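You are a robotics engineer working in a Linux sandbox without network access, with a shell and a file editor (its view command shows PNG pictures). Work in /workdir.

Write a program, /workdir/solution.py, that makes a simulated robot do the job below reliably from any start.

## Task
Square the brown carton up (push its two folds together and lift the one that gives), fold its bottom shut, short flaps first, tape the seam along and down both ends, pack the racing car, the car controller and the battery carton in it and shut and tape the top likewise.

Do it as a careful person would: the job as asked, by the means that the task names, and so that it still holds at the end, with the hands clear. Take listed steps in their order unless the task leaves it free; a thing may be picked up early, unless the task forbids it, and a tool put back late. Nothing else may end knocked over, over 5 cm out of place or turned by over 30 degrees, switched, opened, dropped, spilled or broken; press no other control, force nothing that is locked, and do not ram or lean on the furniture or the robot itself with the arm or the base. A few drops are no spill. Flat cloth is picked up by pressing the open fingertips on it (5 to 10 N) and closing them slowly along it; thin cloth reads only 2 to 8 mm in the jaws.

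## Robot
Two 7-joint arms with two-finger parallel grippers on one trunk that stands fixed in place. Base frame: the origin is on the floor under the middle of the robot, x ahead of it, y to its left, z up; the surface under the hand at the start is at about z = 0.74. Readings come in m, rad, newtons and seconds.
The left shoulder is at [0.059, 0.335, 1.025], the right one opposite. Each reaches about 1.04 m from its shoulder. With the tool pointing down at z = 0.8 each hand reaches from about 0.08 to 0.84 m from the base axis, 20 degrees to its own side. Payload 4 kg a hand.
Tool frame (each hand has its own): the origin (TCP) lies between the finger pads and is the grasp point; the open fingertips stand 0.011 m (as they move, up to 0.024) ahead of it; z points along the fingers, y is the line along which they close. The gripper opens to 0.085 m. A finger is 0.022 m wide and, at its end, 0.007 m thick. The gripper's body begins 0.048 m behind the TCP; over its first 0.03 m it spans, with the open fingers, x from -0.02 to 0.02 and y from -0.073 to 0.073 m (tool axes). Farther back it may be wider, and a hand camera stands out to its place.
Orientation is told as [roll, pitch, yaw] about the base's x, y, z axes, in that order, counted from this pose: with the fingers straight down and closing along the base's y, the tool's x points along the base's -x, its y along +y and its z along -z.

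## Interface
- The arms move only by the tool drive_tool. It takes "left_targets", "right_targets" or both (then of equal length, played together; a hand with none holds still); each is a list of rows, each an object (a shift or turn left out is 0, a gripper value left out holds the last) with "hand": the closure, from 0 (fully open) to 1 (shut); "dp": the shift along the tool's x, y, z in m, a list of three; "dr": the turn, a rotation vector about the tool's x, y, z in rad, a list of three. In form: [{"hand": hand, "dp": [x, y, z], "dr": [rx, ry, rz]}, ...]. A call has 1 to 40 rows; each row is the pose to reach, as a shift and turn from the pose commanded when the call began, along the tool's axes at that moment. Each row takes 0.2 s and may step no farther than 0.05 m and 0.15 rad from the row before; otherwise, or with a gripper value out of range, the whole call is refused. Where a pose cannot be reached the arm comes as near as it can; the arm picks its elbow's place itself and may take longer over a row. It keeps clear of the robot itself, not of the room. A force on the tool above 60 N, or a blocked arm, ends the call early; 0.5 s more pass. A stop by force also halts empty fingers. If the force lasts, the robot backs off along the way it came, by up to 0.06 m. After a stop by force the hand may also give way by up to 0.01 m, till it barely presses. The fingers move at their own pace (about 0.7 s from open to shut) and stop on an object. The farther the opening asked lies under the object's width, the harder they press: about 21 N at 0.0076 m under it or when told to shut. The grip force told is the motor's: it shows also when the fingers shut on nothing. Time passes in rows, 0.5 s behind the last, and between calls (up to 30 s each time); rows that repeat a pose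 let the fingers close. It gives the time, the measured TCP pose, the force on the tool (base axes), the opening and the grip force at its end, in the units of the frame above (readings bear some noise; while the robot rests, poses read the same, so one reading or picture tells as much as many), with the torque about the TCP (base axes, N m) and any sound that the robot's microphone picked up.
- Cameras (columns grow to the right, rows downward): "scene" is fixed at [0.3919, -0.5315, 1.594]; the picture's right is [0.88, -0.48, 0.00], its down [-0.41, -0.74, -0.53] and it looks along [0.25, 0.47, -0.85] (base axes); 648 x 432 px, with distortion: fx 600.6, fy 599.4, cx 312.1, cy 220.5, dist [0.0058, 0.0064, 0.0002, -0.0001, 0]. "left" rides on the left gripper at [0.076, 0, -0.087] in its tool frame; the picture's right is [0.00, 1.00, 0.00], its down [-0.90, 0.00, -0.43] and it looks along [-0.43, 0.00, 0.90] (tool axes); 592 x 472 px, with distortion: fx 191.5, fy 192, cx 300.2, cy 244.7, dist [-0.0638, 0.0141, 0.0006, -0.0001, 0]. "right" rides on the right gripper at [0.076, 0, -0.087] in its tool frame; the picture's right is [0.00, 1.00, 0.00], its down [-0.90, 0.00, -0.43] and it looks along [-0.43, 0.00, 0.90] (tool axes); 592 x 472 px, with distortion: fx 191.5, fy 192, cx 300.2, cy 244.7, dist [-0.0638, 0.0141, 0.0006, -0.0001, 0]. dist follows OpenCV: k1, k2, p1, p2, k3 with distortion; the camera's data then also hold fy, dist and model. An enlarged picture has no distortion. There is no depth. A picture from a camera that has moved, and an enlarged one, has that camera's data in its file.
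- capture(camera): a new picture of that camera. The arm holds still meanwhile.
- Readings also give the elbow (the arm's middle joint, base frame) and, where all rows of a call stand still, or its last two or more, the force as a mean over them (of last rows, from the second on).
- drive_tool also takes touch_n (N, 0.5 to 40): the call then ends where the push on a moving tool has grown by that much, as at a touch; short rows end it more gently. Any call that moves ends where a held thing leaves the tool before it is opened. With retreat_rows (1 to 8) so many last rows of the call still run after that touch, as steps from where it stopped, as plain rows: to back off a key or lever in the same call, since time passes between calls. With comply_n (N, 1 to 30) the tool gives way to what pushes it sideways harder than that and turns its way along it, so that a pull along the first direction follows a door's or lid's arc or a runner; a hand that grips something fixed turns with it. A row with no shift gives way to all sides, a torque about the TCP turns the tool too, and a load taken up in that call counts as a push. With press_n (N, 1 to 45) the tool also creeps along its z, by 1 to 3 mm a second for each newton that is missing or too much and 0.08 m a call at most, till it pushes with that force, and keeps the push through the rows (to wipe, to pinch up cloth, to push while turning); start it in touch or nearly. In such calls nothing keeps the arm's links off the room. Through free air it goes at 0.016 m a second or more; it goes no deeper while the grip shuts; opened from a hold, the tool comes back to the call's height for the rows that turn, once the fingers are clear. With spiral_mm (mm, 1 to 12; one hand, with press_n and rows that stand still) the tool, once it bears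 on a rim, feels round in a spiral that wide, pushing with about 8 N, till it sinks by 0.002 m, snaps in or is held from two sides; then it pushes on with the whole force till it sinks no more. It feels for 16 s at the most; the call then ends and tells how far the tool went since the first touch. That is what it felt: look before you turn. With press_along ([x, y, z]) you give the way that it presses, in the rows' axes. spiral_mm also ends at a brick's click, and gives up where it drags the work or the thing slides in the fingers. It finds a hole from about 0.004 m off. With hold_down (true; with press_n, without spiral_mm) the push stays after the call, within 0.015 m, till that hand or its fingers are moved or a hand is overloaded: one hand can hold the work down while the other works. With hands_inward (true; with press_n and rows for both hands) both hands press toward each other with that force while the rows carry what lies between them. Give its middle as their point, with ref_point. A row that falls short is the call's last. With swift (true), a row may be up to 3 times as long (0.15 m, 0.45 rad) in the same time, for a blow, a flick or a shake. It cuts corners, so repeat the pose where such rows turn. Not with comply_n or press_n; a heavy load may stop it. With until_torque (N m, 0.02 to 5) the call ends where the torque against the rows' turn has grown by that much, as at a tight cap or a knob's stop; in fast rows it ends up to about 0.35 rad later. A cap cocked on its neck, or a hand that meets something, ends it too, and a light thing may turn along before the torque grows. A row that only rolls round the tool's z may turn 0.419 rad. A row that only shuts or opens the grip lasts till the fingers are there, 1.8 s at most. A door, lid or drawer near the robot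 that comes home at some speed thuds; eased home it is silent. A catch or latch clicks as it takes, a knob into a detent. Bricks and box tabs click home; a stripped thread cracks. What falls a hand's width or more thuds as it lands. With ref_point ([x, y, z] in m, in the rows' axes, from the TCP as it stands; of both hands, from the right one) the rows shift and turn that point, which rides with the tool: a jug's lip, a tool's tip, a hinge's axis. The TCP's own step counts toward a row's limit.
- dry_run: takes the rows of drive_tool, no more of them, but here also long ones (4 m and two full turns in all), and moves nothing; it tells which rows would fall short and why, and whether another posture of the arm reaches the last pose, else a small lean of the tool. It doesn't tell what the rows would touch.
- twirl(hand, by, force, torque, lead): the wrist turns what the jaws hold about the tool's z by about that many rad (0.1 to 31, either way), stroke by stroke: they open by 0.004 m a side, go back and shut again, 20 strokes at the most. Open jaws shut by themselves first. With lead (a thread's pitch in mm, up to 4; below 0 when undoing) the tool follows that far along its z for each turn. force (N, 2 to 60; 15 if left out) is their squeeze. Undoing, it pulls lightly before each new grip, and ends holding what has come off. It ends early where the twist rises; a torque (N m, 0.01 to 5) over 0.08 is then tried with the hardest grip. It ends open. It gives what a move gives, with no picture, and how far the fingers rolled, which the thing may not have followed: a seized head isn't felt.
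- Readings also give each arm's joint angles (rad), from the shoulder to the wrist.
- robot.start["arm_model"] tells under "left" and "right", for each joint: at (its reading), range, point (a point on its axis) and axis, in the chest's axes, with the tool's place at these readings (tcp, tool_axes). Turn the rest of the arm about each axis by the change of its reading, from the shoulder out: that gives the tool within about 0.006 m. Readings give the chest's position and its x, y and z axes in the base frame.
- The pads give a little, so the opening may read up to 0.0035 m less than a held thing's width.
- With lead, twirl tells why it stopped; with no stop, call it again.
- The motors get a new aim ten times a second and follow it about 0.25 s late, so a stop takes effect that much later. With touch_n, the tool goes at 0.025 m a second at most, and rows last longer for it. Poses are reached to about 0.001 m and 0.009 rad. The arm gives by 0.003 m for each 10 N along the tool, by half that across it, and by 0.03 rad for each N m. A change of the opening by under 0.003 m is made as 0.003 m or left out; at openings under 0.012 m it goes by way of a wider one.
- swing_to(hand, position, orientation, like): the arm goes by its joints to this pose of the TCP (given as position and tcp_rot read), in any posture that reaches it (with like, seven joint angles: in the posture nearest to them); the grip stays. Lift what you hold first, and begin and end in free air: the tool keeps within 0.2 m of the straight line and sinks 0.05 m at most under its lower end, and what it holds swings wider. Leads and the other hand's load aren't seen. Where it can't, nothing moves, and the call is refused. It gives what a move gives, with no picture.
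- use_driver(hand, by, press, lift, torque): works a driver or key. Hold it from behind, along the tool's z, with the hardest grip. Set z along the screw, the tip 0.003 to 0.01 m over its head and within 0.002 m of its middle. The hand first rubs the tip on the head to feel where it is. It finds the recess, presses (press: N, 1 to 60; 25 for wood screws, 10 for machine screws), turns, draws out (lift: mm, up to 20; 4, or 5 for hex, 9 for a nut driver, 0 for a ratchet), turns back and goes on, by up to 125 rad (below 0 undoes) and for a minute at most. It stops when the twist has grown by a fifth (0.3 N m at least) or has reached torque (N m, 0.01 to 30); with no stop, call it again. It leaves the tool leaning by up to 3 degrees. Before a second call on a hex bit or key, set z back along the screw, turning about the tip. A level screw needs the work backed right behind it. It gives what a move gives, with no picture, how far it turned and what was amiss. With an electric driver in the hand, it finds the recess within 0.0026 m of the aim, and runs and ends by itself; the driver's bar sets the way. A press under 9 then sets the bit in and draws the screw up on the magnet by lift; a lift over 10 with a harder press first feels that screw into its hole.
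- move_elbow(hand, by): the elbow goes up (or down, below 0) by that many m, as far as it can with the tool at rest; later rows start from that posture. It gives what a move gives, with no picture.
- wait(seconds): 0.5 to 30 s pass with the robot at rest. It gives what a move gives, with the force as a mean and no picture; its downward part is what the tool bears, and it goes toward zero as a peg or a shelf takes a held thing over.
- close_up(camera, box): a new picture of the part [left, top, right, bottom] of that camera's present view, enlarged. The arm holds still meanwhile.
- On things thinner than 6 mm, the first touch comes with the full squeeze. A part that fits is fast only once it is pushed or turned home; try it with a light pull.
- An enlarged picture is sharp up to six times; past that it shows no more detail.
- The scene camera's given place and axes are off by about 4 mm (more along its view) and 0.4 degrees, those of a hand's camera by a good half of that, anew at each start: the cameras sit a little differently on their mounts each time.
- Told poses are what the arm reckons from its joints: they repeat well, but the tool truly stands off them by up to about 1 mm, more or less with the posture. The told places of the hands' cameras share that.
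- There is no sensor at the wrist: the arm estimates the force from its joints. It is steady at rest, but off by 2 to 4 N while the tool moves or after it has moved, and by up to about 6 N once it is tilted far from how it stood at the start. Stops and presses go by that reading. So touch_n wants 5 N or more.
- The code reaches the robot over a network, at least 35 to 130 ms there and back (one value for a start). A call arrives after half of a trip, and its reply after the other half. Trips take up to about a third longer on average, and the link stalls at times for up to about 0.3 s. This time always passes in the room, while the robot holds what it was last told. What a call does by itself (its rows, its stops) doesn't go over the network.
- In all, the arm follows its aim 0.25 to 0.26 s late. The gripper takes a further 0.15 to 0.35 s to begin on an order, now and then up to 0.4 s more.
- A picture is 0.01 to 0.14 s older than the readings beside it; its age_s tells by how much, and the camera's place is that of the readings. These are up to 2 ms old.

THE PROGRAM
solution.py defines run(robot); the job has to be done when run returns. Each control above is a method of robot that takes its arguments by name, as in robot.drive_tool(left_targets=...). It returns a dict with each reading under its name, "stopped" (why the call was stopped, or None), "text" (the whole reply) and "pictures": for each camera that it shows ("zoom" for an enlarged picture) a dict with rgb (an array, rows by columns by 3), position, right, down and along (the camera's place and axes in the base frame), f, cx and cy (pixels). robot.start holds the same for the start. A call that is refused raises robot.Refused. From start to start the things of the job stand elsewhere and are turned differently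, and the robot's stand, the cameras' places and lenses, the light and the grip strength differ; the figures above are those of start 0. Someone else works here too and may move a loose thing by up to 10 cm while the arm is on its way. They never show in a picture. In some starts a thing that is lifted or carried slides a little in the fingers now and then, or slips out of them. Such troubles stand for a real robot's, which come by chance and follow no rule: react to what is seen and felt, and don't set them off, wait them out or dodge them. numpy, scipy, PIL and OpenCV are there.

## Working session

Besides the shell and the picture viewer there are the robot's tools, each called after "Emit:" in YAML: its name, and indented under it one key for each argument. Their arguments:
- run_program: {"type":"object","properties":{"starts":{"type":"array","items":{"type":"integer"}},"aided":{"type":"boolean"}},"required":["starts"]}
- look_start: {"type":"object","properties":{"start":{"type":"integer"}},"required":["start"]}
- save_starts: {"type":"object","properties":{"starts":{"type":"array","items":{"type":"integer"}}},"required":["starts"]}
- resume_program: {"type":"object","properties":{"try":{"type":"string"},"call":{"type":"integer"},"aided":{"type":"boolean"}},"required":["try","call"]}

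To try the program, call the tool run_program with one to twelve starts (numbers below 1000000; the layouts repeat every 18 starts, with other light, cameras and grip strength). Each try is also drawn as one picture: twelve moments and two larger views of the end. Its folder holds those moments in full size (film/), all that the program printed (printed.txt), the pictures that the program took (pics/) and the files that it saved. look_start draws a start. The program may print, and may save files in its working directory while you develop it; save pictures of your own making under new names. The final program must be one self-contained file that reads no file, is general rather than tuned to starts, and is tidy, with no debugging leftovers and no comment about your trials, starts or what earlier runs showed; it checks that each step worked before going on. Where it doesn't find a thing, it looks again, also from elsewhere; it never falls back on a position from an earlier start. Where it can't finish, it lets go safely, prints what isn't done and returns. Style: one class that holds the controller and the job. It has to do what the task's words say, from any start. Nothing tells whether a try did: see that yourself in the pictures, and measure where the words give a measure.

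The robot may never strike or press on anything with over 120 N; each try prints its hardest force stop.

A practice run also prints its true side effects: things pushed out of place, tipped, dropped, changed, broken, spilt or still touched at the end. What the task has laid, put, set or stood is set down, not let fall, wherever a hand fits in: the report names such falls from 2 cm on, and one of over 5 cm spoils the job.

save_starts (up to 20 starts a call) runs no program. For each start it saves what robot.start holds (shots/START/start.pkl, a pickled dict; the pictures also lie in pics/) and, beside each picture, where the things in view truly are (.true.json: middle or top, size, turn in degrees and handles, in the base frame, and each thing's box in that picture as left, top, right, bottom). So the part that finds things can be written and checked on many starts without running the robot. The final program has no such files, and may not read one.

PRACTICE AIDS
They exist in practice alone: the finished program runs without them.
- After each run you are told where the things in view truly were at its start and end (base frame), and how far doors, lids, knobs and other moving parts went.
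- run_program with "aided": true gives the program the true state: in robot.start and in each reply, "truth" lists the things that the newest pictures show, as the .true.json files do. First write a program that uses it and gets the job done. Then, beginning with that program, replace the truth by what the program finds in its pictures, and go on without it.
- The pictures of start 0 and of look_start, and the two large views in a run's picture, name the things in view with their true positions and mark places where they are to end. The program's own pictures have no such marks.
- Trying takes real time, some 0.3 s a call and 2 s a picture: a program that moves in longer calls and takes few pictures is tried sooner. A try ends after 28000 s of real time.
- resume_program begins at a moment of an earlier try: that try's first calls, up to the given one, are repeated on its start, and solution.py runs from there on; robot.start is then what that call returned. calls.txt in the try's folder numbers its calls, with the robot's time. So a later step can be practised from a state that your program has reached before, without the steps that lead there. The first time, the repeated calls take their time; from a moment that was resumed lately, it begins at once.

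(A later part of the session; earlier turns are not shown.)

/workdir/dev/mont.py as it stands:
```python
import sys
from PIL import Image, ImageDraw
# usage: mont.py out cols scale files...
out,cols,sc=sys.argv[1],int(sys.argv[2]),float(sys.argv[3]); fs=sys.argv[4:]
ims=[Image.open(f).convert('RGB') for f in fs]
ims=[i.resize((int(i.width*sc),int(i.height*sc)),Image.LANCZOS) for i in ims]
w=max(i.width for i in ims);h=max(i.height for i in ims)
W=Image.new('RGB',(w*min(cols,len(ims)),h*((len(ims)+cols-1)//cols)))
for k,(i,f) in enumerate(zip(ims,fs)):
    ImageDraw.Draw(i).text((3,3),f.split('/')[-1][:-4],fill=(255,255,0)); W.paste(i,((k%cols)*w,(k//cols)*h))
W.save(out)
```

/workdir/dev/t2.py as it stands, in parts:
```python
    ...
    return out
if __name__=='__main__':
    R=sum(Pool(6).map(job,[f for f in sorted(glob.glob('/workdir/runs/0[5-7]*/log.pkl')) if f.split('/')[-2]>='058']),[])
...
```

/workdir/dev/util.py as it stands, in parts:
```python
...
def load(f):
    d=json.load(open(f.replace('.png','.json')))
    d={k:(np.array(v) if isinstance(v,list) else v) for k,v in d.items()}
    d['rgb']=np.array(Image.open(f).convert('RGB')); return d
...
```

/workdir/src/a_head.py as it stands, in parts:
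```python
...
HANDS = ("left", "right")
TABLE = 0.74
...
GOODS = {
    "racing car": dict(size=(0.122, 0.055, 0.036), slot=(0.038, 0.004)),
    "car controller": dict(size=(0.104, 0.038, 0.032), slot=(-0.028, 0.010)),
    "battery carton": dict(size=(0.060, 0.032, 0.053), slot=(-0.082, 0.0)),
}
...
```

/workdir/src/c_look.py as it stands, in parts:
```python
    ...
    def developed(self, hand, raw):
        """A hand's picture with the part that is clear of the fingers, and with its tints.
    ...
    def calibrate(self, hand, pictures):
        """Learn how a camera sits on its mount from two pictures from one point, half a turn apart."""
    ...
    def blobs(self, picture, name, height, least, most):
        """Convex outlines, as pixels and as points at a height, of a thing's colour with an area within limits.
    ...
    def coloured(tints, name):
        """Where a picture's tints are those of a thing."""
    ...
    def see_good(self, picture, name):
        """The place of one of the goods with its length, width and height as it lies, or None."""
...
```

```bash
cd /workdir; cat src/c_look.py
```

```text
    # ------------------------------------------------------------------ pictures

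    def picture(self, hand):
        return self.developed(hand, self.robot.capture(camera=hand)["pictures"][hand])

    def developed(self, hand, raw):
        """A hand's picture with the part that is clear of the fingers, and with its tints.

        The tints are the logarithms of red over green, of green over blue and of the brightness,
        less those of the table.
        """
        picture = self.mounted(raw, self.mounts[hand])
        logs = np.log(cv2.GaussianBlur(raw["rgb"].astype(np.float32), (0, 0), 0.7) + 6)
        picture["tints"] = np.dstack([logs[..., 0] - logs[..., 1], logs[..., 1] - logs[..., 2], logs.mean(axis=2)])
        rows, columns = np.indices(logs.shape[:2])
        aside, down = np.abs(columns - raw["cx"]) / raw["f"], (rows - raw["cy"]) / raw["f"]
        gap = 4 * self.opening(hand)
        picture["clear"] = down < np.where(aside < gap - 0.03, 0.5, 0.085 + 0.3 * gap + 0.65 * (aside - gap - 0.12).clip(0))
        if hand not in self.table_tints:
            tints, seen = self.plan(picture, (0.55, -0.05, 0), TABLE, (0.25, 0.6), 0.01)
            tints = tints[seen & (tints[..., 1] > 0.15)]
            redness = tints[:, 0] - tints[:, 1]
            self.table_tints[hand] = np.median(tints[redness <= np.percentile(redness, 60)], axis=0)
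        picture["tints"] -= self.table_tints[hand]
        return picture

    @staticmethod
    def mounted(picture, mount):
        """A picture with its camera's place put right by a shift and a turn in the camera's axes."""
        turn = np.column_stack([picture["right"], picture["down"], picture["along"]])
        return dict(picture, eye=picture["position"] + turn @ mount[:3],
                    turn=turn @ Rotation.from_rotvec(mount[3:]).as_matrix())

    def calibrate(self, hand, pictures):
        """Learn how a camera sits on its mount from two pictures from one point, half a turn apart."""
        eye, half, step = pictures[0]["eye"], (0.24, 0.44), 0.002
        plans = [self.plan(picture, (*eye[:2], 0), TABLE, half, step) for picture in pictures]
        details = [tints[..., 2] - cv2.GaussianBlur(tints[..., 2], (0, 0), 5) for tints, _ in plans]
        first, second = ((128 + 127 * np.tanh(4 * detail)).astype(np.uint8) for detail in details)
        both = cv2.erode((plans[0][1] & plans[1][1]).astype(np.uint8), np.ones((25, 25)))
        spots = cv2.goodFeaturesToTrack(first, 200, 0.01, 10, mask=both, blockSize=7)
        if spots is None:
            return False
        moved, tracked, _ = cv2.calcOpticalFlowPyrLK(first, second, spots, None, maxLevel=2)
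        corner = np.array([eye[0] - half[0], eye[1] - half[1], TABLE])
        pixels = [self.project(picture, corner + step * cells[tracked == 1] @ [Y, X])
                  for picture, cells in zip(pictures, (spots, moved))]

        def misfit(mount):
            one, other = (self.mounted(picture, mount) for picture in pictures)
            offsets = self.project(other, self.cast(one, pixels[0], TABLE)) - pixels[1]
            return np.r_[2 * offsets.ravel(), mount / usual]

        usual = np.repeat([0.0025, 0.005], 3)
        result = least_squares(misfit, np.zeros(6), x_scale=usual, loss="soft_l1", bounds=(-4 * usual, 4 * usual))
        result = least_squares(misfit, result.x, x_scale=usual, loss="cauchy", bounds=(-4 * usual, 4 * usual))
        agreeing = np.sum(np.linalg.norm(result.fun[:-6].reshape(-1, 2), axis=1) < 1.5)
        self.note("mount %s %s %d of %d" % (hand, result.x * 1e3, agreeing, len(pixels[0])))
        if agreeing >= 20:
            self.mounts[hand] = result.x
        return agreeing >= 20

    @staticmethod
    def project(picture, points):
        local = (points - picture["eye"]) @ picture["turn"]
        flat = local[..., :2] / np.maximum(local[..., 2:], 0.001)
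        radius = (flat ** 2).sum(axis=-1, keepdims=True)
        bent = flat * (1 + picture["dist"][0] * radius + picture["dist"][1] * radius ** 2)
        return bent * [picture["f"], picture["fy"]] + [picture["cx"], picture["cy"]]

    @staticmethod
    def cast(picture, pixels, height):
        """The points at a height that pixels show."""
        lens = np.array([[picture["f"], 0, picture["cx"]], [0, picture["fy"], picture["cy"]], [0, 0, 1]])
        flat = cv2.undistortPoints(pixels.reshape(-1, 1, 2).astype(float), lens, np.array(picture["dist"]))[:, 0]
        rays = np.column_stack([flat, np.ones(len(flat))]) @ picture["turn"].T
        return picture["eye"] + rays * (picture["eye"][2] - height) / np.maximum(-rays[:, 2:], 0.01)

    def sample(self, picture, points):
        """The tints on a grid of points, and whether they are in view."""
        pixels = self.project(picture, points).clip(-9, 9999).astype(np.float32)
        return (cv2.remap(picture["tints"], pixels, None, cv2.INTER_LINEAR, borderMode=cv2.BORDER_REPLICATE),
                cv2.remap(picture["clear"].astype(np.uint8), pixels, None, cv2.INTER_NEAREST) > 0)

    def plan(self, picture, place, height, half, step):
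        """Samples of a level plane round a place, with rows along its s and columns along its l."""
        middle, s, l = self.frame(place, height)
        along, across = (step * np.arange(-round(size / step), round(size / step) + 1) for size in half)
        return self.sample(picture, middle + along[:, None, None] * s + across[:, None] * l)

    # ------------------------------------------------------------------ finding things by their outline

    def blobs(self, picture, name, height, least, most):
        """Convex outlines, as pixels and as points at a height, of a thing's colour with an area within limits.

        The glossy battery carton is also tried together with the glare next to it.
        """
        masks, outlines = [self.coloured(picture["tints"], name)], []
        if name == "battery carton":
            grey = cv2.cvtColor(picture["rgb"], cv2.COLOR_RGB2GRAY)
            masks.append(masks[0] | (grey > 1.35 * cv2.medianBlur(grey, 75)))
        for mask in masks:
            mask = cv2.morphologyEx((mask & picture["clear"]).astype(np.uint8), cv2.MORPH_CLOSE, np.ones((3, 3)))
            outlines += cv2.findContours(mask, cv2.RETR_EXTERNAL, cv2.CHAIN_APPROX_NONE)[0]
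        for hull in (cv2.convexHull(outline)[:, 0] for outline in outlines if len(outline) > 20):
            outline = np.vstack([np.linspace(corner, after, round(math.dist(corner, after)), endpoint=False)
                                 for corner, after in zip(hull, np.roll(hull, -1, axis=0))])
            points = self.cast(picture, outline, height)[:, :2].astype(np.float32)
            middle = points.mean(axis=0)
            if least < cv2.contourArea(points) < most and 0.15 < middle[0] < 1.0 and abs(middle[1]) < 0.8:
                yield outline, points

    def overhang(self, picture, outline, body):
        """How far, in pixels, the points of an outline lie outside the silhouette of a convex body."""
        points = self.project(picture, body)
        hull = points[cv2.convexHull(points.astype(np.float32), returnPoints=False).ravel()]
        sides = np.roll(hull, -1, axis=0) - hull
        normals = sides[:, ::-1] * [1, -1] / np.linalg.norm(sides, axis=1)[:, None]
        return (outline @ normals.T - (hull * normals).sum(axis=1)).max(axis=1)

    def fit(self, picture, parts, place):
        """The place on the table where bodies best fill their outlines, and the mean misfit."""
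        def misfit(values):
            origin, turn = np.array([values[0], values[1], TABLE]), spin(Z, values[2])
            return np.concatenate([self.overhang(picture, outline, origin + body @ turn.T) for outline, body in parts])

        result = least_squares(misfit, place, x_scale=[0.001, 0.001, 1], loss="soft_l1", max_nfev=30)
        distance = np.linalg.norm(picture["eye"] - [*result.x[:2], TABLE])
        return tuple(result.x), np.abs(result.fun).mean() * distance / picture["f"]

    @staticmethod
    def coloured(tints, name):
        """Where a picture's tints are those of a thing."""
        red, yellow, bright = np.moveaxis(tints, -1, 0)
        if name == "racing car":
            return (red < -0.35) & (bright > -1.7)
        if name == "car controller":
            return (red + yellow < -0.28) & (red > -0.3) & (bright > -0.5)
        if name == "battery carton":
            return ((yellow > 0.25) | ((red - yellow > 0.35) & (red > 0.1))) & (bright > -1.0)
        return (red - yellow > 0.52) & (red > 0.2)

    def see_good(self, picture, name):
        """The place of one of the goods with its length, width and height as it lies, or None."""
        red, yellow, _ = np.moveaxis(picture["tints"], 2, 0)
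        length, width, height = GOODS[name]["size"]
        boxy, found = name == "battery carton", []
        ways = [((length, width, height), 0), ((length, height, width), 0.0008)] + [((height, width, length), 0.0008)] * boxy
        for outline, points in self.blobs(picture, name, TABLE + height / 2, 0.6 * length * width, 5 * length * width):
            inside = cv2.fillPoly(np.zeros(red.shape, np.uint8), [outline.astype(np.int32)], 1)
            round_it = (cv2.dilate(inside, np.ones((9, 9))) > cv2.dilate(inside, np.ones((5, 5)))) & picture["clear"]
            on_table = np.sum(np.abs(yellow[round_it]) < 0.22) > 0.55 * round_it.sum()
            striped = np.mean(red[inside > 0] > 0.2) > 0.04 and np.mean(yellow[inside > 0] > 0.25) > 0.12
            if on_table and (striped or not boxy):
                middle, sides, angle = cv2.minAreaRect(points)
                for (size, doubt), turn in product(ways, (0, 90) if boxy else [90 * (sides[1] > sides[0])]):
                    place, misfit = self.fit(picture, [(outline, good_body(size, boxy))], (*middle, angle + turn))
                    found.append((misfit + doubt, (*place[:2], wrap(place[2], 180), size)))
        misfit, place = min(found, default=(1, None))
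        self.misfit = misfit
        return place if misfit < 0.003 else None

    def see_gun(self, picture):
        """The place of the tape gun and what it lies on (side plate, hub or edge), or None."""
        found = []
        for (hub, hub_points), (handle, handle_points) in permutations(self.blobs(picture, "gun", TABLE + 0.05, 0.001, 0.008), 2):
            line = hub_points.mean(axis=0) - handle_points.mean(axis=0)
            if 0.07 < np.linalg.norm(line) < 0.17:
                angle = bearing(line) - 12
                guess = hub_points.mean(axis=0) - (spin(Z, angle) @ GUN_HUB)[:2]
                parts = [(hub, HUB_BODY + GUN_HEIGHT * Z), (handle, HANDLE_BODY + GUN_HEIGHT * Z)]
                found.append(self.fit(picture, parts, (*guess, angle))[::-1])
        misfit, place = min(found, default=(1, None))
        self.misfit = misfit
        return (*place, "plate") if misfit < 0.0045 else self.see_toppled_gun(picture)

    def see_toppled_gun(self, picture):
        """The same from its handle alone: a red bar with the tape roll or the pale plate at one end."""
        found = []
        for _, points in self.blobs(picture, "gun", TABLE + GUN_HEIGHT, 0.0015, 0.007):
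            middle, sides, angle = cv2.minAreaRect(points)
            for turn in (0, 180) if 0.085 < max(sides) < 0.17 and max(sides) > 2.2 * min(sides) else ():
                turn += angle + 90 * (sides[1] > sides[0])
                origin = np.r_[middle, 0] - spin(Z, turn) @ (HANDLE_END + max(sides) / 2 * X)
                roll = origin + spin(Z, turn) @ [GUN_HUB[0], HANDLE_END[1], 0]
                tints, seen = self.plan(picture, (*roll[:2], turn), TABLE + 0.06, (0.05, 0.085), 0.003)
                red, yellow, _ = np.moveaxis(tints * seen[..., None], 2, 0)
                share = np.mean(red > 0.15) + np.mean(red + yellow < -0.3) / 2
                rim = ((red > 0.2) & (yellow > 0.3)).mean(axis=0)
                band = np.convolve(rim, np.ones(15) / 15, "same")
                on_edge = band.max() > 0.5
                origin += on_edge * 0.003 * (band.argmax() - len(band) // 2) * heading(turn + 90)
                self.slit = round(share, 2), round(band.max(), 2), band.argmax() - len(band) // 2
                found.append((share, (*origin[:2], turn, "edge" if on_edge else "hub")))
        share, place = max(found, default=(0, None))
        return place if share > 0.2 else None

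    def lies_at(self, picture, name, place):
        """Whether what shows of the gun or of one of the goods lies within its outline at a place."""
        if name in GOODS:
            body = good_body(place[3], True)
        else:
            body = (HUB_BODY if place[3] == "plate" else HANDLE_BODY) + GUN_HEIGHT * Z
        body = [place[0], place[1], TABLE] + body @ spin(Z, place[2]).T
        scale = np.linalg.norm(picture["eye"] - body.mean(axis=0)) / picture["f"]
        misses = [np.percentile(self.overhang(picture, outline, body), 95) * scale
                  for outline, _ in self.blobs(picture, name, body[:, 2].mean(), 0.0012, 0.03)]
        self.note("hover %s" % np.round(np.array(misses) * 1e3, 1))
        return min(misses, default=1) < 0.006

    def see_gun_in_hand(self, picture):
        """How far the handle has slid lengthwise and crosswise between the pads and has turned, or None."""
        mask = cv2.morphologyEx(self.coloured(picture["tints"], "gun").astype(np.uint8), cv2.MORPH_OPEN, np.ones((5, 5)))
        outlines = cv2.findContours(mask, cv2.RETR_EXTERNAL, cv2.CHAIN_APPROX_NONE)[0]
        hub = max(outlines, key=cv2.contourArea, default=None)
        if hub is None or cv2.contourArea(hub) < 4000:
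            return None
        hull, (position, tool) = cv2.convexHull(hub), self.pose("right")
        outline = np.array([pixel for pixel in hub[:, 0].tolist()
                            if cv2.pointPolygonTest(hull, pixel, True) < 1.2 and pixel[1] > 1], float)

        def misfit(slip):
            origin, turn = gun_in_hand(slip)
            return self.overhang(picture, outline, position + (origin + slip[3] * Y + HUB_BODY @ turn.T) @ tool.T)

        result = least_squares(misfit, np.zeros(4), x_scale=[0.001, 0.001, 1, 0.001], loss="soft_l1", max_nfev=60)
        self.misfit = np.median(np.abs(result.fun))
        return result.x[:3] if np.median(np.abs(result.fun)) < 2 else None

    def see_tape(self, picture, seam, end):
        """Whether tape covers one half of a seam and runs on down the wall at that end.

        Glare may hide it on a stretch of the top.
        """
        top, s, l = seam
        run = np.r_[np.arange(-END, -0.006, 0.002), np.arange(0.012, 0.04, 0.001)][:, None, None]
        across = np.array([-0.046, -0.038, -0.014, -0.007, 0.007, 0.014, 0.038, 0.046])[:, None]
        tints, _ = self.sample(picture, top + end * (END + run.clip(None, 0)) * s - run.clip(0) * Z + across * l)
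        tape = np.median(tints[:, 2:6], axis=1)
        darker, glossy = (tape - np.median(tints[:, [0, 1, 6, 7]], axis=1)) @ (X + Y), tape[:, 2] - tints[:, [1, 6], 2].max(axis=1)
        self.taped = np.array([np.median(part) for part in np.array_split(darker, 9)])
        shows = [np.median(part) > 0.15 for part in np.array_split(np.maximum(darker, glossy), 9)]
        return sum(shows[:6]) >= 2 and all(shows[6:])

    def see_packed(self, picture, place):
        """The names of the goods that show on the floor of the open carton."""
        tints, _ = self.plan(picture, place, TABLE + 0.035, (LONG / 2 - 0.008, SHORT / 2 - 0.008), 0.002)
        tints = tints - np.median(tints, axis=(0, 1))
        masks = {name: self.coloured(tints, name) for name in GOODS}
        masks["battery carton"] &= tints[..., 2] > 0.1      # the shaded walls have its tint too
        self.note("packed %s" % [round(masks[n].sum() * 0.002 ** 2 / np.prod(GOODS[n]["size"][:2]), 2) for n in GOODS])
        return [name for name in GOODS if masks[name].sum() * 0.002 ** 2 > 0.25 * np.prod(GOODS[name]["size"][:2])]

    # ------------------------------------------------------------------ finding the carton by its top edges

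    def edges(self, picture, place, height, half, step):
        """The strength of edges across s and across l on a level plane, and where it is in view."""
        tints, seen = self.plan(picture, place, height, half, step)
        tints = np.dstack([7 * tints[..., 0] - 3 * tints[..., 1], tints[..., 2]])
        seen = cv2.erode(seen.astype(np.uint8), np.ones((5, 5))) > 0
        sharp, long = max(0.6, 0.0012 / step), 0.008 / step
        slopes = [np.gradient(cv2.GaussianBlur(tints, (0, 0), sigmaX=x, sigmaY=y), axis=axis)
                  for axis, (x, y) in enumerate([(long, sharp), (sharp, long)])]
        return [np.linalg.norm(slope, axis=2) * seen * 0.003 / step for slope in slopes], seen

    def search_top(self, picture, guess, height, size, spread):
        """The place near a guess where the four edges of a level rectangle show best."""
        step, span, best = 0.003, 70 if spread > 45 else 45, (0, guess)
        a, b = (round(side / 2 / step) for side in size)
        for angle in guess[2] + np.arange(-spread, spread + 1, 2):
            place = (*guess[:2], angle)
            strengths, seen = self.edges(picture, place, height, ((a + span) * step, (b + span) * step), step)
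            ends, sides = (cv2.blur(np.where(seen, cv2.dilate(np.minimum(strength / 0.14, 1), np.ones((2, 2))), 0.4), box)
                           for strength, box in zip(strengths, [(2 * b, 1), (1, 2 * a)]))
            n = 2 * span + 1
            scores = np.array([ends[:n, b:b + n], ends[-n:, b:b + n], sides[a:a + n, :n], sides[a:a + n, -n:]])
            score = scores.mean(axis=0) + 0.5 * scores.min(axis=0)
            i, j = np.unravel_index(score.argmax(), score.shape)
            middle, s, l = self.frame(place, 0)
            best = max(best, (score[i, j], (*(middle + step * ((i - span) * s + (j - span) * l))[:2], angle)))
        self.score = best[0]
        return best[1]

    def refine_top(self, picture, place, height, size):
        """A rectangle's place fitted to its edges, and whether they bear it out."""
        step, half = 0.001, np.round(np.array(size) * 500).astype(int)
        for window in (9, 6):
            strengths, _ = self.edges(picture, place, height, (half + 15) * step, step)
            rows, offsets, sides = [], [], []
            for axis, sign in product((0, 1), (-1, 1)):
                strength = np.moveaxis(strengths[axis], axis, 0)
                line = half[axis] + 15 + sign * half[axis]
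                for at in np.linspace(-0.85, 0.85, 12) * half[1 - axis]:
                    profile = strength[line - window:line + window + 1, half[1 - axis] + 15 + round(at)]
                    if profile.max() > 0.09:
                        weights = np.maximum(profile - 0.5 * profile.max(), 0)
                        offsets.append(weights @ np.arange(-window, window + 1) / weights.sum())
                        rows.append([1 - axis, axis, math.radians(at) * (2 * axis - 1), sign * half[axis] / 100])
                        sides.append(2 * axis + (sign > 0))
            if len(rows) < 12:
                return place, False
            rows = np.array(rows)
            fit = least_squares(lambda x: np.r_[rows @ x - offsets, 0.3 * x[3]], np.zeros(4), loss="cauchy")
            middle, s, l = self.frame(place, 0)
            place = (*(middle + step * (fit.x[0] * s + fit.x[1] * l))[:2], place[2] + fit.x[2])
        support = np.sort(np.bincount(sides, np.abs(fit.fun[:-1]) < 3.5, 4))
        self.support, self.scale = support, fit.x[3]
        return place, support[1] >= 6 and support.sum() >= 30 and abs(fit.x[3]) < 4

    def see_carton(self, picture, shape, guess, spread):
        """The carton's likeliest place in a shape, and whether it is sure.

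        The heading of the flat one leads from its long wall to its short one; the slits show which is which.
        """
        height, size = SHAPES[shape]
        place, sure = self.refine_top(picture, self.search_top(picture, guess, height, size, spread), height, size)
        if shape != "flat":
            return place, sure
        bright = self.plan(picture, place, height, (0.05, 0.125), 0.001)[0][..., 2]
        profile = np.hstack([bright[:, :60], bright[:, -60:]]).mean(axis=1)
        behind, ahead = (np.median(part) - part.min() for part in (profile[:31], profile[-31:]))
        self.slit = behind, ahead
        return (*place[:2], wrap(place[2] + 180 * (behind > ahead))), sure and abs(ahead - behind) > 0.08
```

```bash
cd /workdir; P=runs/079_start44/pics; python3 dev/mont.py tmp/m.png 4 0.6 $P/005_left.png $P/009_left.png $P/012_left.png $P/014_left.png $P/017_left.png $P/019_left.png $P/022_left.png $P/024_left.png $P/031_left.png $P/033_left.png $P/050_left.png $P/052_left.png $P/054_left.png $P/057_left.png $P/059_left.png $P/062_left.png; ls $P | grep png | tr '\n' ' ' | cut -c 900-2200
```

```text
t.png 339_left.png 356_right.png 358_right.png 360_right.png 363_left.png 365_left.png 367_left.png 369_left.png 371_left.png 373_left.png 375_left.png 377_left.png 379_left.png 385_right.png 387_right.png 389_right.png 392_left.png 394_left.png 396_left.png 398_left.png 400_left.png 402_left.png 404_left.png 406_left.png 408_left.png 414_right.png 416_right.png 418_right.png 421_left.png 423_left.png 425_left.png 427_left.png 429_left.png 431_left.png 433_left.png 435_left.png 438_left.png 443_right.png 445_right.png 447_right.png 450_left.png 452_left.png 454_left.png 456_left.png 458_left.png 460_left.png 462_left.png 464_left.png 467_left.png 472_right.png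 474_right.png 476_right.png 479_left.png 481_left.png 483_left.png 485_left.png 487_left.png 489_left.png 491_left.png 493_left.png 495_left.png 501_right.png 503_right.png 505_right.png 508_left.png 510_left.png 512_left.png 514_left.png 516_left.png 518_left.png 520_left.png 522_left.png 524_left.png 530_right.png 532_right.png 534_right.png 537_left.png 539_left.png 541_left.png 543_left.png 545_left.png 547_left.png 549_left.png 551_left.png 553_left.png 558_right.png 560_right.png 562_right.png 566_left.png 568_left.png 570_left.png 572_left.png 574_left.png 576_left.png 578_left.png 580_left.png 582_left.png 
```

View /workdir/tmp/m.png

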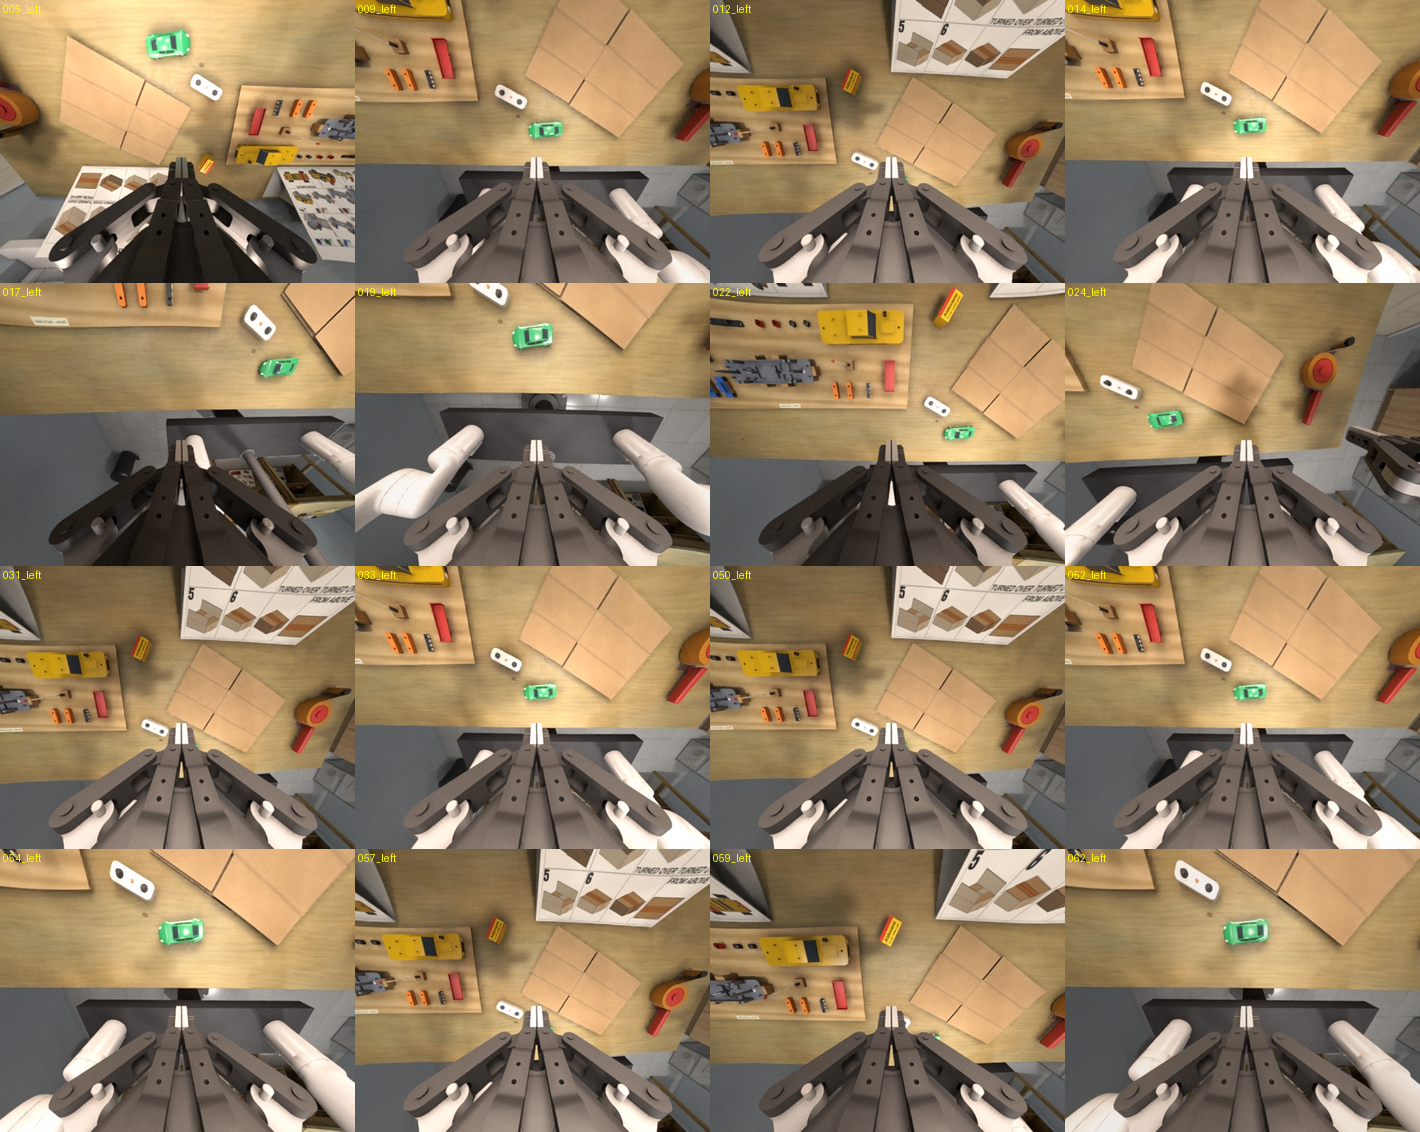

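```bash
cd /workdir; cat > dev/off.py <<'E'
"""Offline Packer on the pictures of a run: o=Off(run); p=o.pic('014_left')"""
import sys, json, glob, numpy as np, cv2
from PIL import Image
src="".join(open(f).read() for f in sorted(glob.glob('/workdir/src/[a-g]_*.py')))
exec(src)
class Off(Packer):
    def __init__(s,run):
        s.dir='/workdir/runs/%s/pics/'%run; s.mounts={h:np.zeros(6) for h in HANDS}; s.table_tints={}; s.w=0.0; s.quiet=False
    def opening(s,hand): return s.w
    def note(s,tag):
        if not s.quiet: print('  note',tag)
    def raw(s,name):
        d=json.load(open(s.dir+name+'.json')); d={k:np.array(v) if isinstance(v,list) else v for k,v in d.items()}
        d['rgb']=np.array(Image.open(s.dir+name+'.png').convert('RGB')); return d
    def pic(s,name): return s.developed(name.split('_')[1],s.raw(name))
    def names(s,hand): return sorted(f.split('/')[-1][:-4] for f in glob.glob(s.dir+'*_%s.png'%hand) if '/000_' not in f)
    def setup(s):
        for h in HANDS:
            n=s.names(h)[:2]; s.calibrate(h,[s.pic(x) for x in n])
        return s
E
cat > tmp/t.py <<'E'
import sys; sys.path.insert(0,'/workdir/dev')
from off import *
o=Off('079_start44').setup(); print(o.table_tints)
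ims=[]
for n in o.names('left')[:16]:
    p=o.pic(n); r=o.see_good(p,'racing car'); print(n,r,o.misfit)
    m=o.coloured(p['tints'],'racing car')
    for outline,points in o.blobs(p,'racing car',TABLE+0.018,0.0005,1):
        inside = cv2.fillPoly(np.zeros(m.shape, np.uint8), [outline.astype(np.int32)], 1)
        round_it = (cv2.dilate(inside, np.ones((9, 9))) > cv2.dilate(inside, np.ones((5, 5)))) & p["clear"]
        print('   area',cv2.contourArea(points)/(0.122*0.055),'ontable',np.mean(np.abs(p['tints'][...,1][round_it])<0.22),np.median(p['tints'][round_it],axis=0), 'car',np.median(p['tints'][inside>0],axis=0))
        x,y=outline.mean(axis=0).astype(int); c=p['rgb'][max(y-30,0):y+30,x-50:x+50].copy(); c2=c.copy(); c2[m[max(y-30,0):y+30,x-50:x+50]]=(255,0,255)
        if c.shape[:2]==(60,100): ims.append(np.vstack([c,c2]))
Image.fromarray(cv2.resize(np.hstack(ims[:6]),None,fx=2.3,fy=2.3)).save('/workdir/tmp/m.png')
E
python3 tmp/t.py
```

```text
  note mount left [-1.20541125  0.94688334  0.45432894  1.48263038 -2.08388785 -0.87303215] 82 of 95
  note mount right [-1.03717403  1.24658979  0.34021648  2.6204505   0.0647983   0.02935094] 98 of 178
{'left': array([0.17888725, 0.38622245, 5.0030684 ], dtype=float32), 'right': array([0.21001525, 0.40759957, 4.8743887 ], dtype=float32)}
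005_left None 0.0038133024720191947
   area 0.946606384456824 ontable 1.0 [-0.04255426 -0.07640871  0.17334366] car [-0.6980504  -0.03281459  0.14275408]
009_left None 0.003121877399264117
   area 0.9180934197492914 ontable 1.0 [-0.03523386 -0.07468757  0.03828621] car [-0.68517053 -0.02872667  0.00317287]
012_left None 1
014_left None 0.0031383165420065004
   area 0.9011553566493123 ontable 1.0 [-0.03563845 -0.07322249  0.12258196] car [-0.6793674  -0.03116998  0.08911371]
017_left None 0.003688780746458039
   area 1.0026369244153408 ontable 1.0 [-0.02643168 -0.03882369 -0.02130914] car [-0.733107    0.02221337 -0.07642746]
019_left None 0.0037997724157257107
   area 0.9098398011024482 ontable 1.0 [-0.03818762 -0.08058557  0.1024797 ] car [-0.6360563  -0.04269895 -0.00466156]
022_left None 0.0034604175756974827
   area 1.0160070565235557 ontable 1.0 [-0.03002203 -0.04969415  0.14123893] car [-0.63103616 -0.02000961  0.04964018]
024_left None 0.0034361311200188116
   area 0.938072190720941 ontable 1.0 [-0.02783144 -0.03405103  0.02692533] car [-0.786106    0.04107085 -0.09641552]
031_left None 1
033_left None 0.0032007920636693424
   area 0.8988336495701932 ontable 1.0 [-0.03741491 -0.07050881  0.11003399] car [-0.68233716 -0.02803382  0.07768607]
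036_left None 0.003319401690059962
   area 1.0153414123532774 ontable 1.0 [-0.02672374 -0.04066572  0.01027298] car [-0.7254051   0.02095976 -0.05116653]
038_left None 0.0038604899082829353
   area 0.9070731405500967 ontable 1.0 [-0.03990686 -0.08003148  0.12226725] car [-0.6420404  -0.04093084  0.01281142]
041_left None 0.003475757651229543
   area 1.0128498546614997 ontable 1.0 [-0.03220665 -0.05059895  0.12181091] car [-0.6279789  -0.01969585  0.03194165]
043_left None 0.003436259765840402
   area 0.9357468817681804 ontable 1.0 [-0.02781475 -0.03834423  0.10913277] car [-0.78160036  0.03688517 -0.01264668]
050_left None 1
052_left (np.float64(0.40325558030814274), np.float64(0.06309903408314672), np.float64(-85.09518538926267), (0.122, 0.055, 0.036)) 0.0028165933813204297
   area 0.9158776411383974 ontable 1.0 [-0.03740513 -0.07417259  0.09192753] car [-0.68163645 -0.02707157  0.04001999]
```

View /workdir/tmp/m.png

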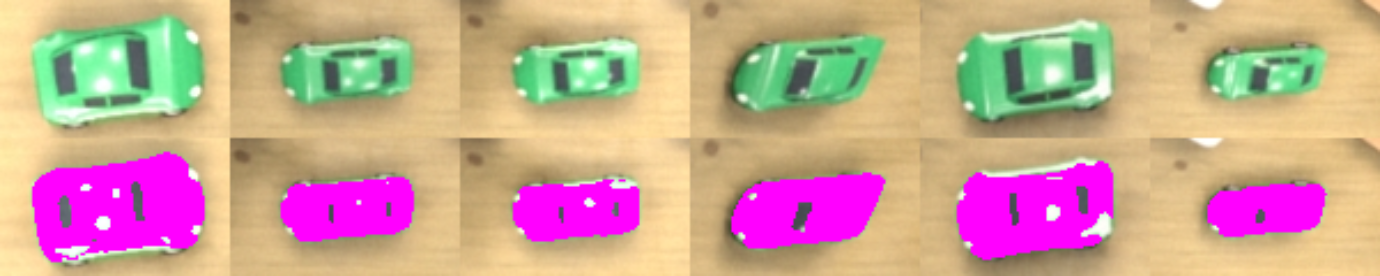

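```bash
cd /workdir; P=runs/079_start44/pics; python3 dev/mont.py tmp/m.png 4 0.6 $P/249_right.png $P/269_right.png $P/279_right.png $P/294_right.png $P/296_right.png $P/298_right.png $P/300_right.png $P/302_right.png $P/305_left.png $P/308_left.png $P/328_right.png $P/330_right.png $P/336_left.png $P/339_left.png $P/356_right.png $P/363_left.png; cat runs/06[5-9]*/dev.txt runs/07*/dev.txt | grep -E "^t[0-9]+ see #[0-9]+ (racing car|car controller|battery carton)" > tmp/sees.txt; python3 - <<'E'
import re,numpy as np,collections
D=collections.defaultdict(list)
for l in open('/workdir/tmp/sees.txt'):
    m=re.search(r'#\d+ (\w+ \w+) (None|[-\d. ]+) err (.*) mis ([\d.]+)',l)
    D[m[1],m[2]=='None'].append(float(m[4]))
for k,v in D.items():
    v=np.array(v); print(k,len(v),np.percentile(v,[0,10,50,90,97,100]) if not k[1] else np.sort(v[v<999]))
E
```

```text
('racing car', True) 16 [3.1 3.2 3.2 3.3 3.3 3.7 3.9 4.1 4.1 4.1 4.1]
('car controller', False) 82 [0.3   0.5   0.9   1.87  2.271 2.7  ]
('battery carton', True) 109 [ 3.5  3.8  4.3  4.4  4.5  4.5  4.6  4.6  4.6  4.6  4.7  4.7  4.7  4.8
  4.8  4.8  4.9  4.9  5.3  5.3  5.5  5.6  5.6  5.7  5.8  5.8  6.1  6.5
  7.   7.3  7.3  7.4  7.6  8.2  8.3  8.3  8.8  9.1  9.1  9.2  9.2  9.6
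  9.7 10.4 11.  11.3]
('racing car', False) 79 [0.9   1.08  1.4   2.12  2.866 3.   ]
('battery carton', False) 69 [0.5 0.8 1.2 1.8 1.9 2.9]
('car controller', True) 14 [ 4.2  4.3  4.5  4.7  6.   7.3 32.2 35.6]
```

View /workdir/tmp/m.png

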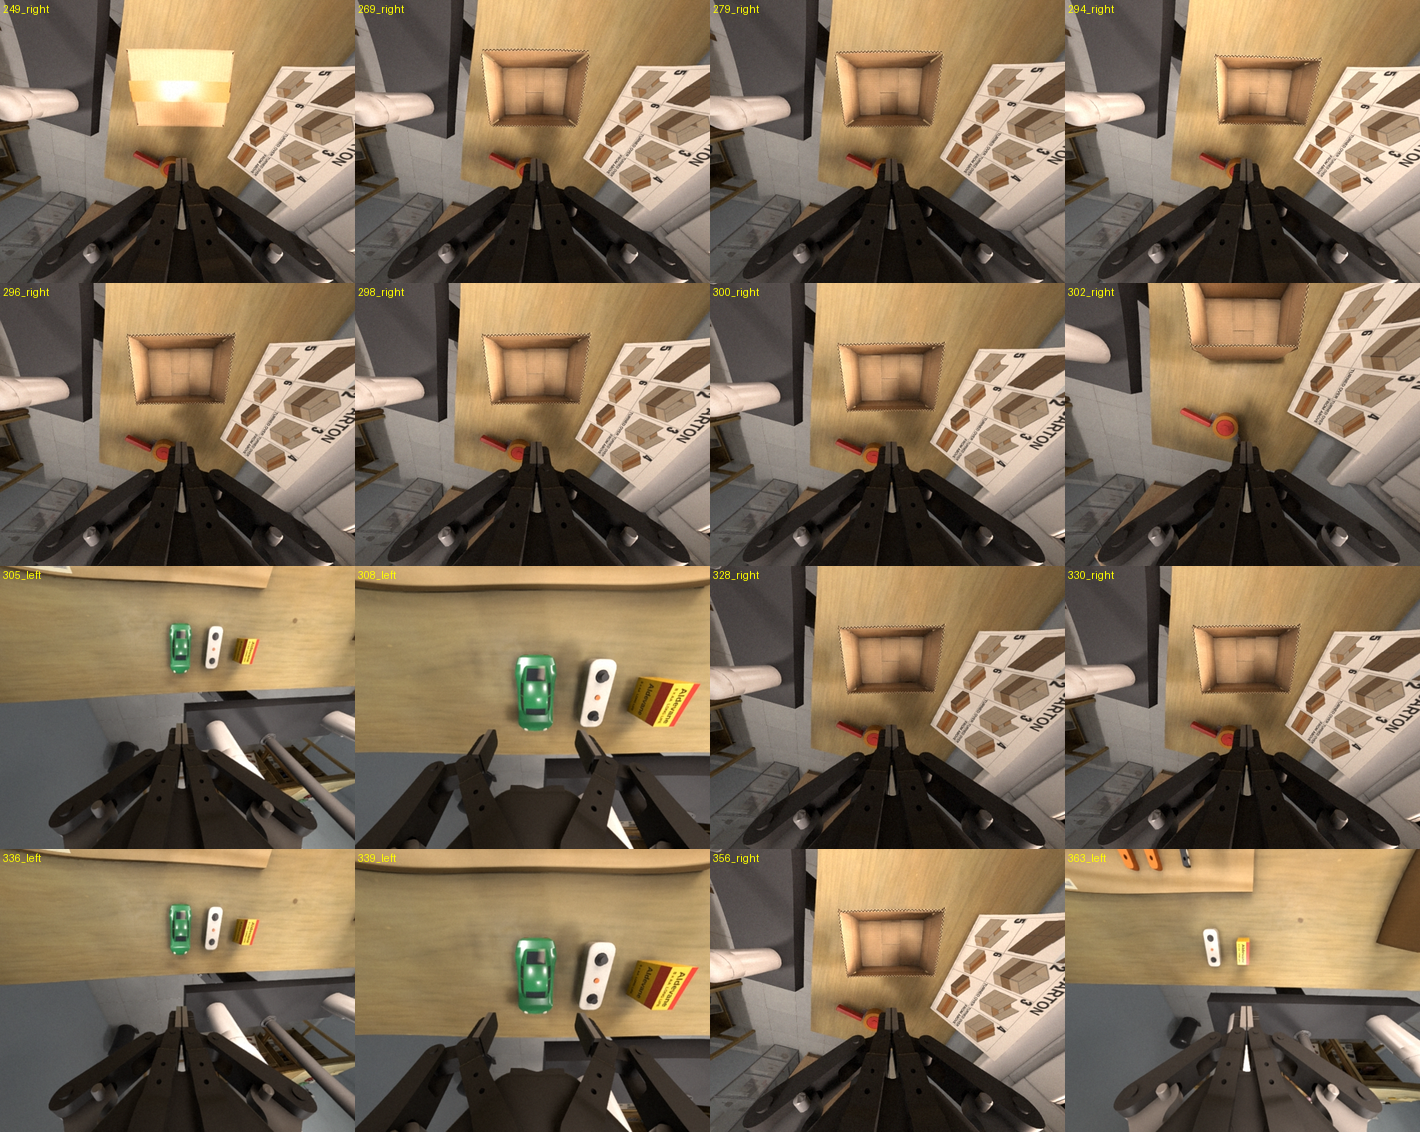

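```bash
cd /workdir; cat > dev/gd.py <<'E'
"""Re-run see_good without limit on all logged pictures; lists true and false best candidates."""
import sys,glob,pickle,multiprocessing as mp
sys.path.insert(0,'/workdir/dev')
import off
from off import *
s2=off.src.replace('return place if misfit <','return place if misfit < 0.012 or misfit <')
G={}; exec(s2,G)
class O(G['Packer']):
    def __init__(s): s.mounts={}; s.table_tints={}
    def opening(s,h): return s.w
    def note(s,t): pass
def job(f):
    out=[]; o=O()
    try: L=pickle.load(open(f,'rb'))
    except Exception: return out
    for i,e in enumerate(L):
        if e['cam']!='left' or e.get('tint') is None or e['w']['left']>0.02: continue
        if not any(g in e['tag'] for g in GOODS) or 'hover' in e['tag']: continue
        o.mounts['left']=e['mount']; o.table_tints['left']=e['tint']; o.w=e['w']['left']
        p=o.developed('left',dict(e['pic'],rgb=cv2.imdecode(e['pic']['rgb'],1)))
        for n in GOODS:
            r=o.see_good(p,n); t=e['truth'].get(n)
            if r: out.append((f.split('/')[-2],i,n,o.misfit*1e3,None if t is None else math.dist(r[:2],t['centre'][:2])*1e3,r[:2]))
    return out
if __name__=='__main__':
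    fs=sorted(glob.glob('/workdir/runs/06[5-9]*/log.pkl')+glob.glob('/workdir/runs/0[7-9]*/log.pkl'))
    R=sum(mp.Pool(8).map(job,fs),[])
    for n in GOODS:
        T=[r for r in R if r[2]==n and r[4] is not None and r[4]<20]; F=[r for r in R if r[2]==n and not(r[4] is not None and r[4]<20)]
        print(n,len(T),'true; misfit>2.8:',[(round(r[3],1),round(r[4],1)) for r in sorted(T,key=lambda r:r[3]) if r[3]>2.8])
        print('   false',len(F),[(r[0][:3]+r[0][9:],r[1],round(r[3],1),np.round(r[5],2).tolist()) for r in sorted(F,key=lambda r:r[3])[:10]])
E
nproc; time python3 dev/gd.py
```

```text
2
racing car 127 true; misfit>2.8: [(np.float64(2.9), 7.4), (np.float64(3.0), 5.3), (np.float64(3.0), 4.7), (np.float64(3.2), 0.4), (np.float64(3.3), 3.0), (np.float64(3.6), 10.0), (np.float64(3.9), 4.2), (np.float64(3.9), 3.1), (np.float64(4.1), 2.7), (np.float64(4.3), 10.7), (np.float64(4.4), 3.9), (np.float64(4.5), 10.1), (np.float64(4.6), 2.7), (np.float64(4.9), 5.2), (np.float64(5.2), 11.3), (np.float64(5.9), 5.9), (np.float64(6.0), 4.1), (np.float64(6.2), 3.6), (np.float64(6.3), 6.2), (np.float64(6.3), 6.0), (np.float64(6.4), 14.1), (np.float64(6.5), 3.5), (np.float64(6.5), 4.4), (np.float64(6.6), 2.6), (np.float64(6.6), 14.9), (np.float64(6.7), 4.2), (np.float64(7.0), 3.8), (np.float64(7.0), 1.7), (np.float64(7.1), 4.9), (np.float64(7.1), 10.6), (np.float64(7.1), 10.5), (np.float64(7.2), 4.8), (np.float64(7.2), 0.6), (np.float64(7.2), 12.5), (np.float64(7.3), 8.9), (np.float64(7.5), 1.3), (np.float64(7.5), 3.9), (np.float64(7.7), 8.4), (np.float64(7.7), 10.7), (np.float64(7.7), 7.1), (np.float64(7.8), 9.2), (np.float64(7.9), 2.4), (np.float64(8.0), 5.9), (np.float64(8.1), 11.0), (np.float64(8.1), 3.1), (np.float64(8.2), 6.2), (np.float64(8.3), 7.4), (np.float64(8.7), 7.9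), (np.float64(8.7), 7.3), (np.float64(9.4), 16.9), (np.float64(9.5), 15.7)]
   false 11 [('07527', 13, np.float64(10.7), [0.39, 0.52]), ('0659', 10, np.float64(11.1), [0.41, 0.46]), ('07527', 10, np.float64(11.2), [0.41, 0.46]), ('07527', 25, np.float64(11.3), [0.4, 0.46]), ('07527', 23, np.float64(11.4), [0.4, 0.46]), ('07827', 0, np.float64(11.5), [0.42, 0.47]), ('07527', 19, np.float64(11.7), [0.38, 0.51]), ('07527', 21, np.float64(11.8), [0.42, 0.47]), ('07527', 27, np.float64(11.8), [0.42, 0.47]), ('07527', 15, np.float64(11.9), [0.42, 0.47])]
car controller 157 true; misfit>2.8: [(np.float64(3.1), 2.7), (np.float64(3.1), 19.5), (np.float64(3.3), 1.3), (np.float64(3.4), 5.7), (np.float64(4.0), 6.1), (np.float64(4.1), 2.8), (np.float64(4.1), 11.8), (np.float64(4.2), 4.2), (np.float64(4.2), 0.5), (np.float64(4.5), 3.1), (np.float64(4.6), 9.8), (np.float64(4.6), 4.5), (np.float64(4.7), 5.0), (np.float64(4.8), 1.9), (np.float64(4.8), 1.7), (np.float64(5.1), 4.7), (np.float64(5.1), 5.2), (np.float64(5.2), 4.4), (np.float64(5.2), 4.7), (np.float64(5.2), 5.0), (np.float64(5.2), 5.0), (np.float64(5.2), 5.2), (np.float64(5.3), 5.1), (np.float64(5.3), 5.2), (np.float64(5.3), 5.1), (np.float64(5.4), 5.1), (np.float64(5.5), 7.4), (np.float64(5.8), 4.4), (np.float64(6.2), 11.7), (np.float64(8.5), 5.3), (np.float64(9.5), 11.6), (np.float64(9.6), 19.8), (np.float64(10.5), 10.7)]
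   false 8 [('0651', 65, np.float64(2.5), [0.48, -0.16]), ('0651', 101, np.float64(2.5), [0.48, -0.16]), ('0651', 113, np.float64(2.5), [0.48, -0.16]), ('0651', 161, np.float64(2.5), [0.48, -0.16]), ('0651', 149, np.float64(2.5), [0.48, -0.16]), ('07521', 9, np.float64(7.6), [0.4, 0.39]), ('07523', 15, np.float64(9.7), [0.28, 0.55]), ('06517', 10, np.float64(9.9), [0.3, 0.77])]
battery carton 169 true; misfit>2.8: [(np.float64(3.0), 3.4), (np.float64(3.5), 1.1), (np.float64(3.5), 2.6), (np.float64(3.5), 5.8), (np.float64(3.8), 4.5), (np.float64(4.0), 2.7), (np.float64(4.3), 14.9), (np.float64(4.4), 14.6), (np.float64(4.4), 3.0), (np.float64(4.5), 11.1), (np.float64(4.5), 15.2), (np.float64(4.6), 2.2), (np.float64(4.6), 2.1), (np.float64(4.6), 14.7), (np.float64(4.6), 13.7), (np.float64(4.7), 2.7), (np.float64(4.7), 2.8), (np.float64(4.7), 12.0), (np.float64(4.8), 2.3), (np.float64(4.8), 2.8), (np.float64(4.8), 3.7), (np.float64(4.9), 3.0), (np.float64(5.3), 6.2), (np.float64(5.3), 5.7), (np.float64(5.5), 7.6), (np.float64(5.6), 1.6), (np.float64(5.6), 1.2), (np.float64(5.6), 1.8), (np.float64(5.7), 7.2), (np.float64(5.8), 5.7), (np.float64(5.8), 6.9), (np.float64(6.5), 9.9), (np.float64(6.5), 2.0), (np.float64(7.0), 5.7), (np.float64(8.2), 19.1)]
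   false 31 [('0651', 161, np.float64(4.9), [0.4, -0.18]), ('0651', 123, np.float64(6.1), [0.44, -0.2]), ('0651', 145, np.float64(7.3), [0.42, -0.2]), ('0651', 73, np.float64(7.4), [0.42, -0.2]), ('07527', 27, np.float64(7.5), [0.59, 0.35]), ('07527', 23, np.float64(7.6), [0.59, 0.35]), ('0651', 97, np.float64(7.6), [0.42, -0.2]), ('0659', 10, np.float64(7.7), [0.56, 0.36]), ('07827', 0, np.float64(7.8), [0.56, 0.37]), ('07527', 13, np.float64(7.8), [0.56, 0.36])]
real	0m30.309s
user	0m56.692s
sys	0m1.661s
```

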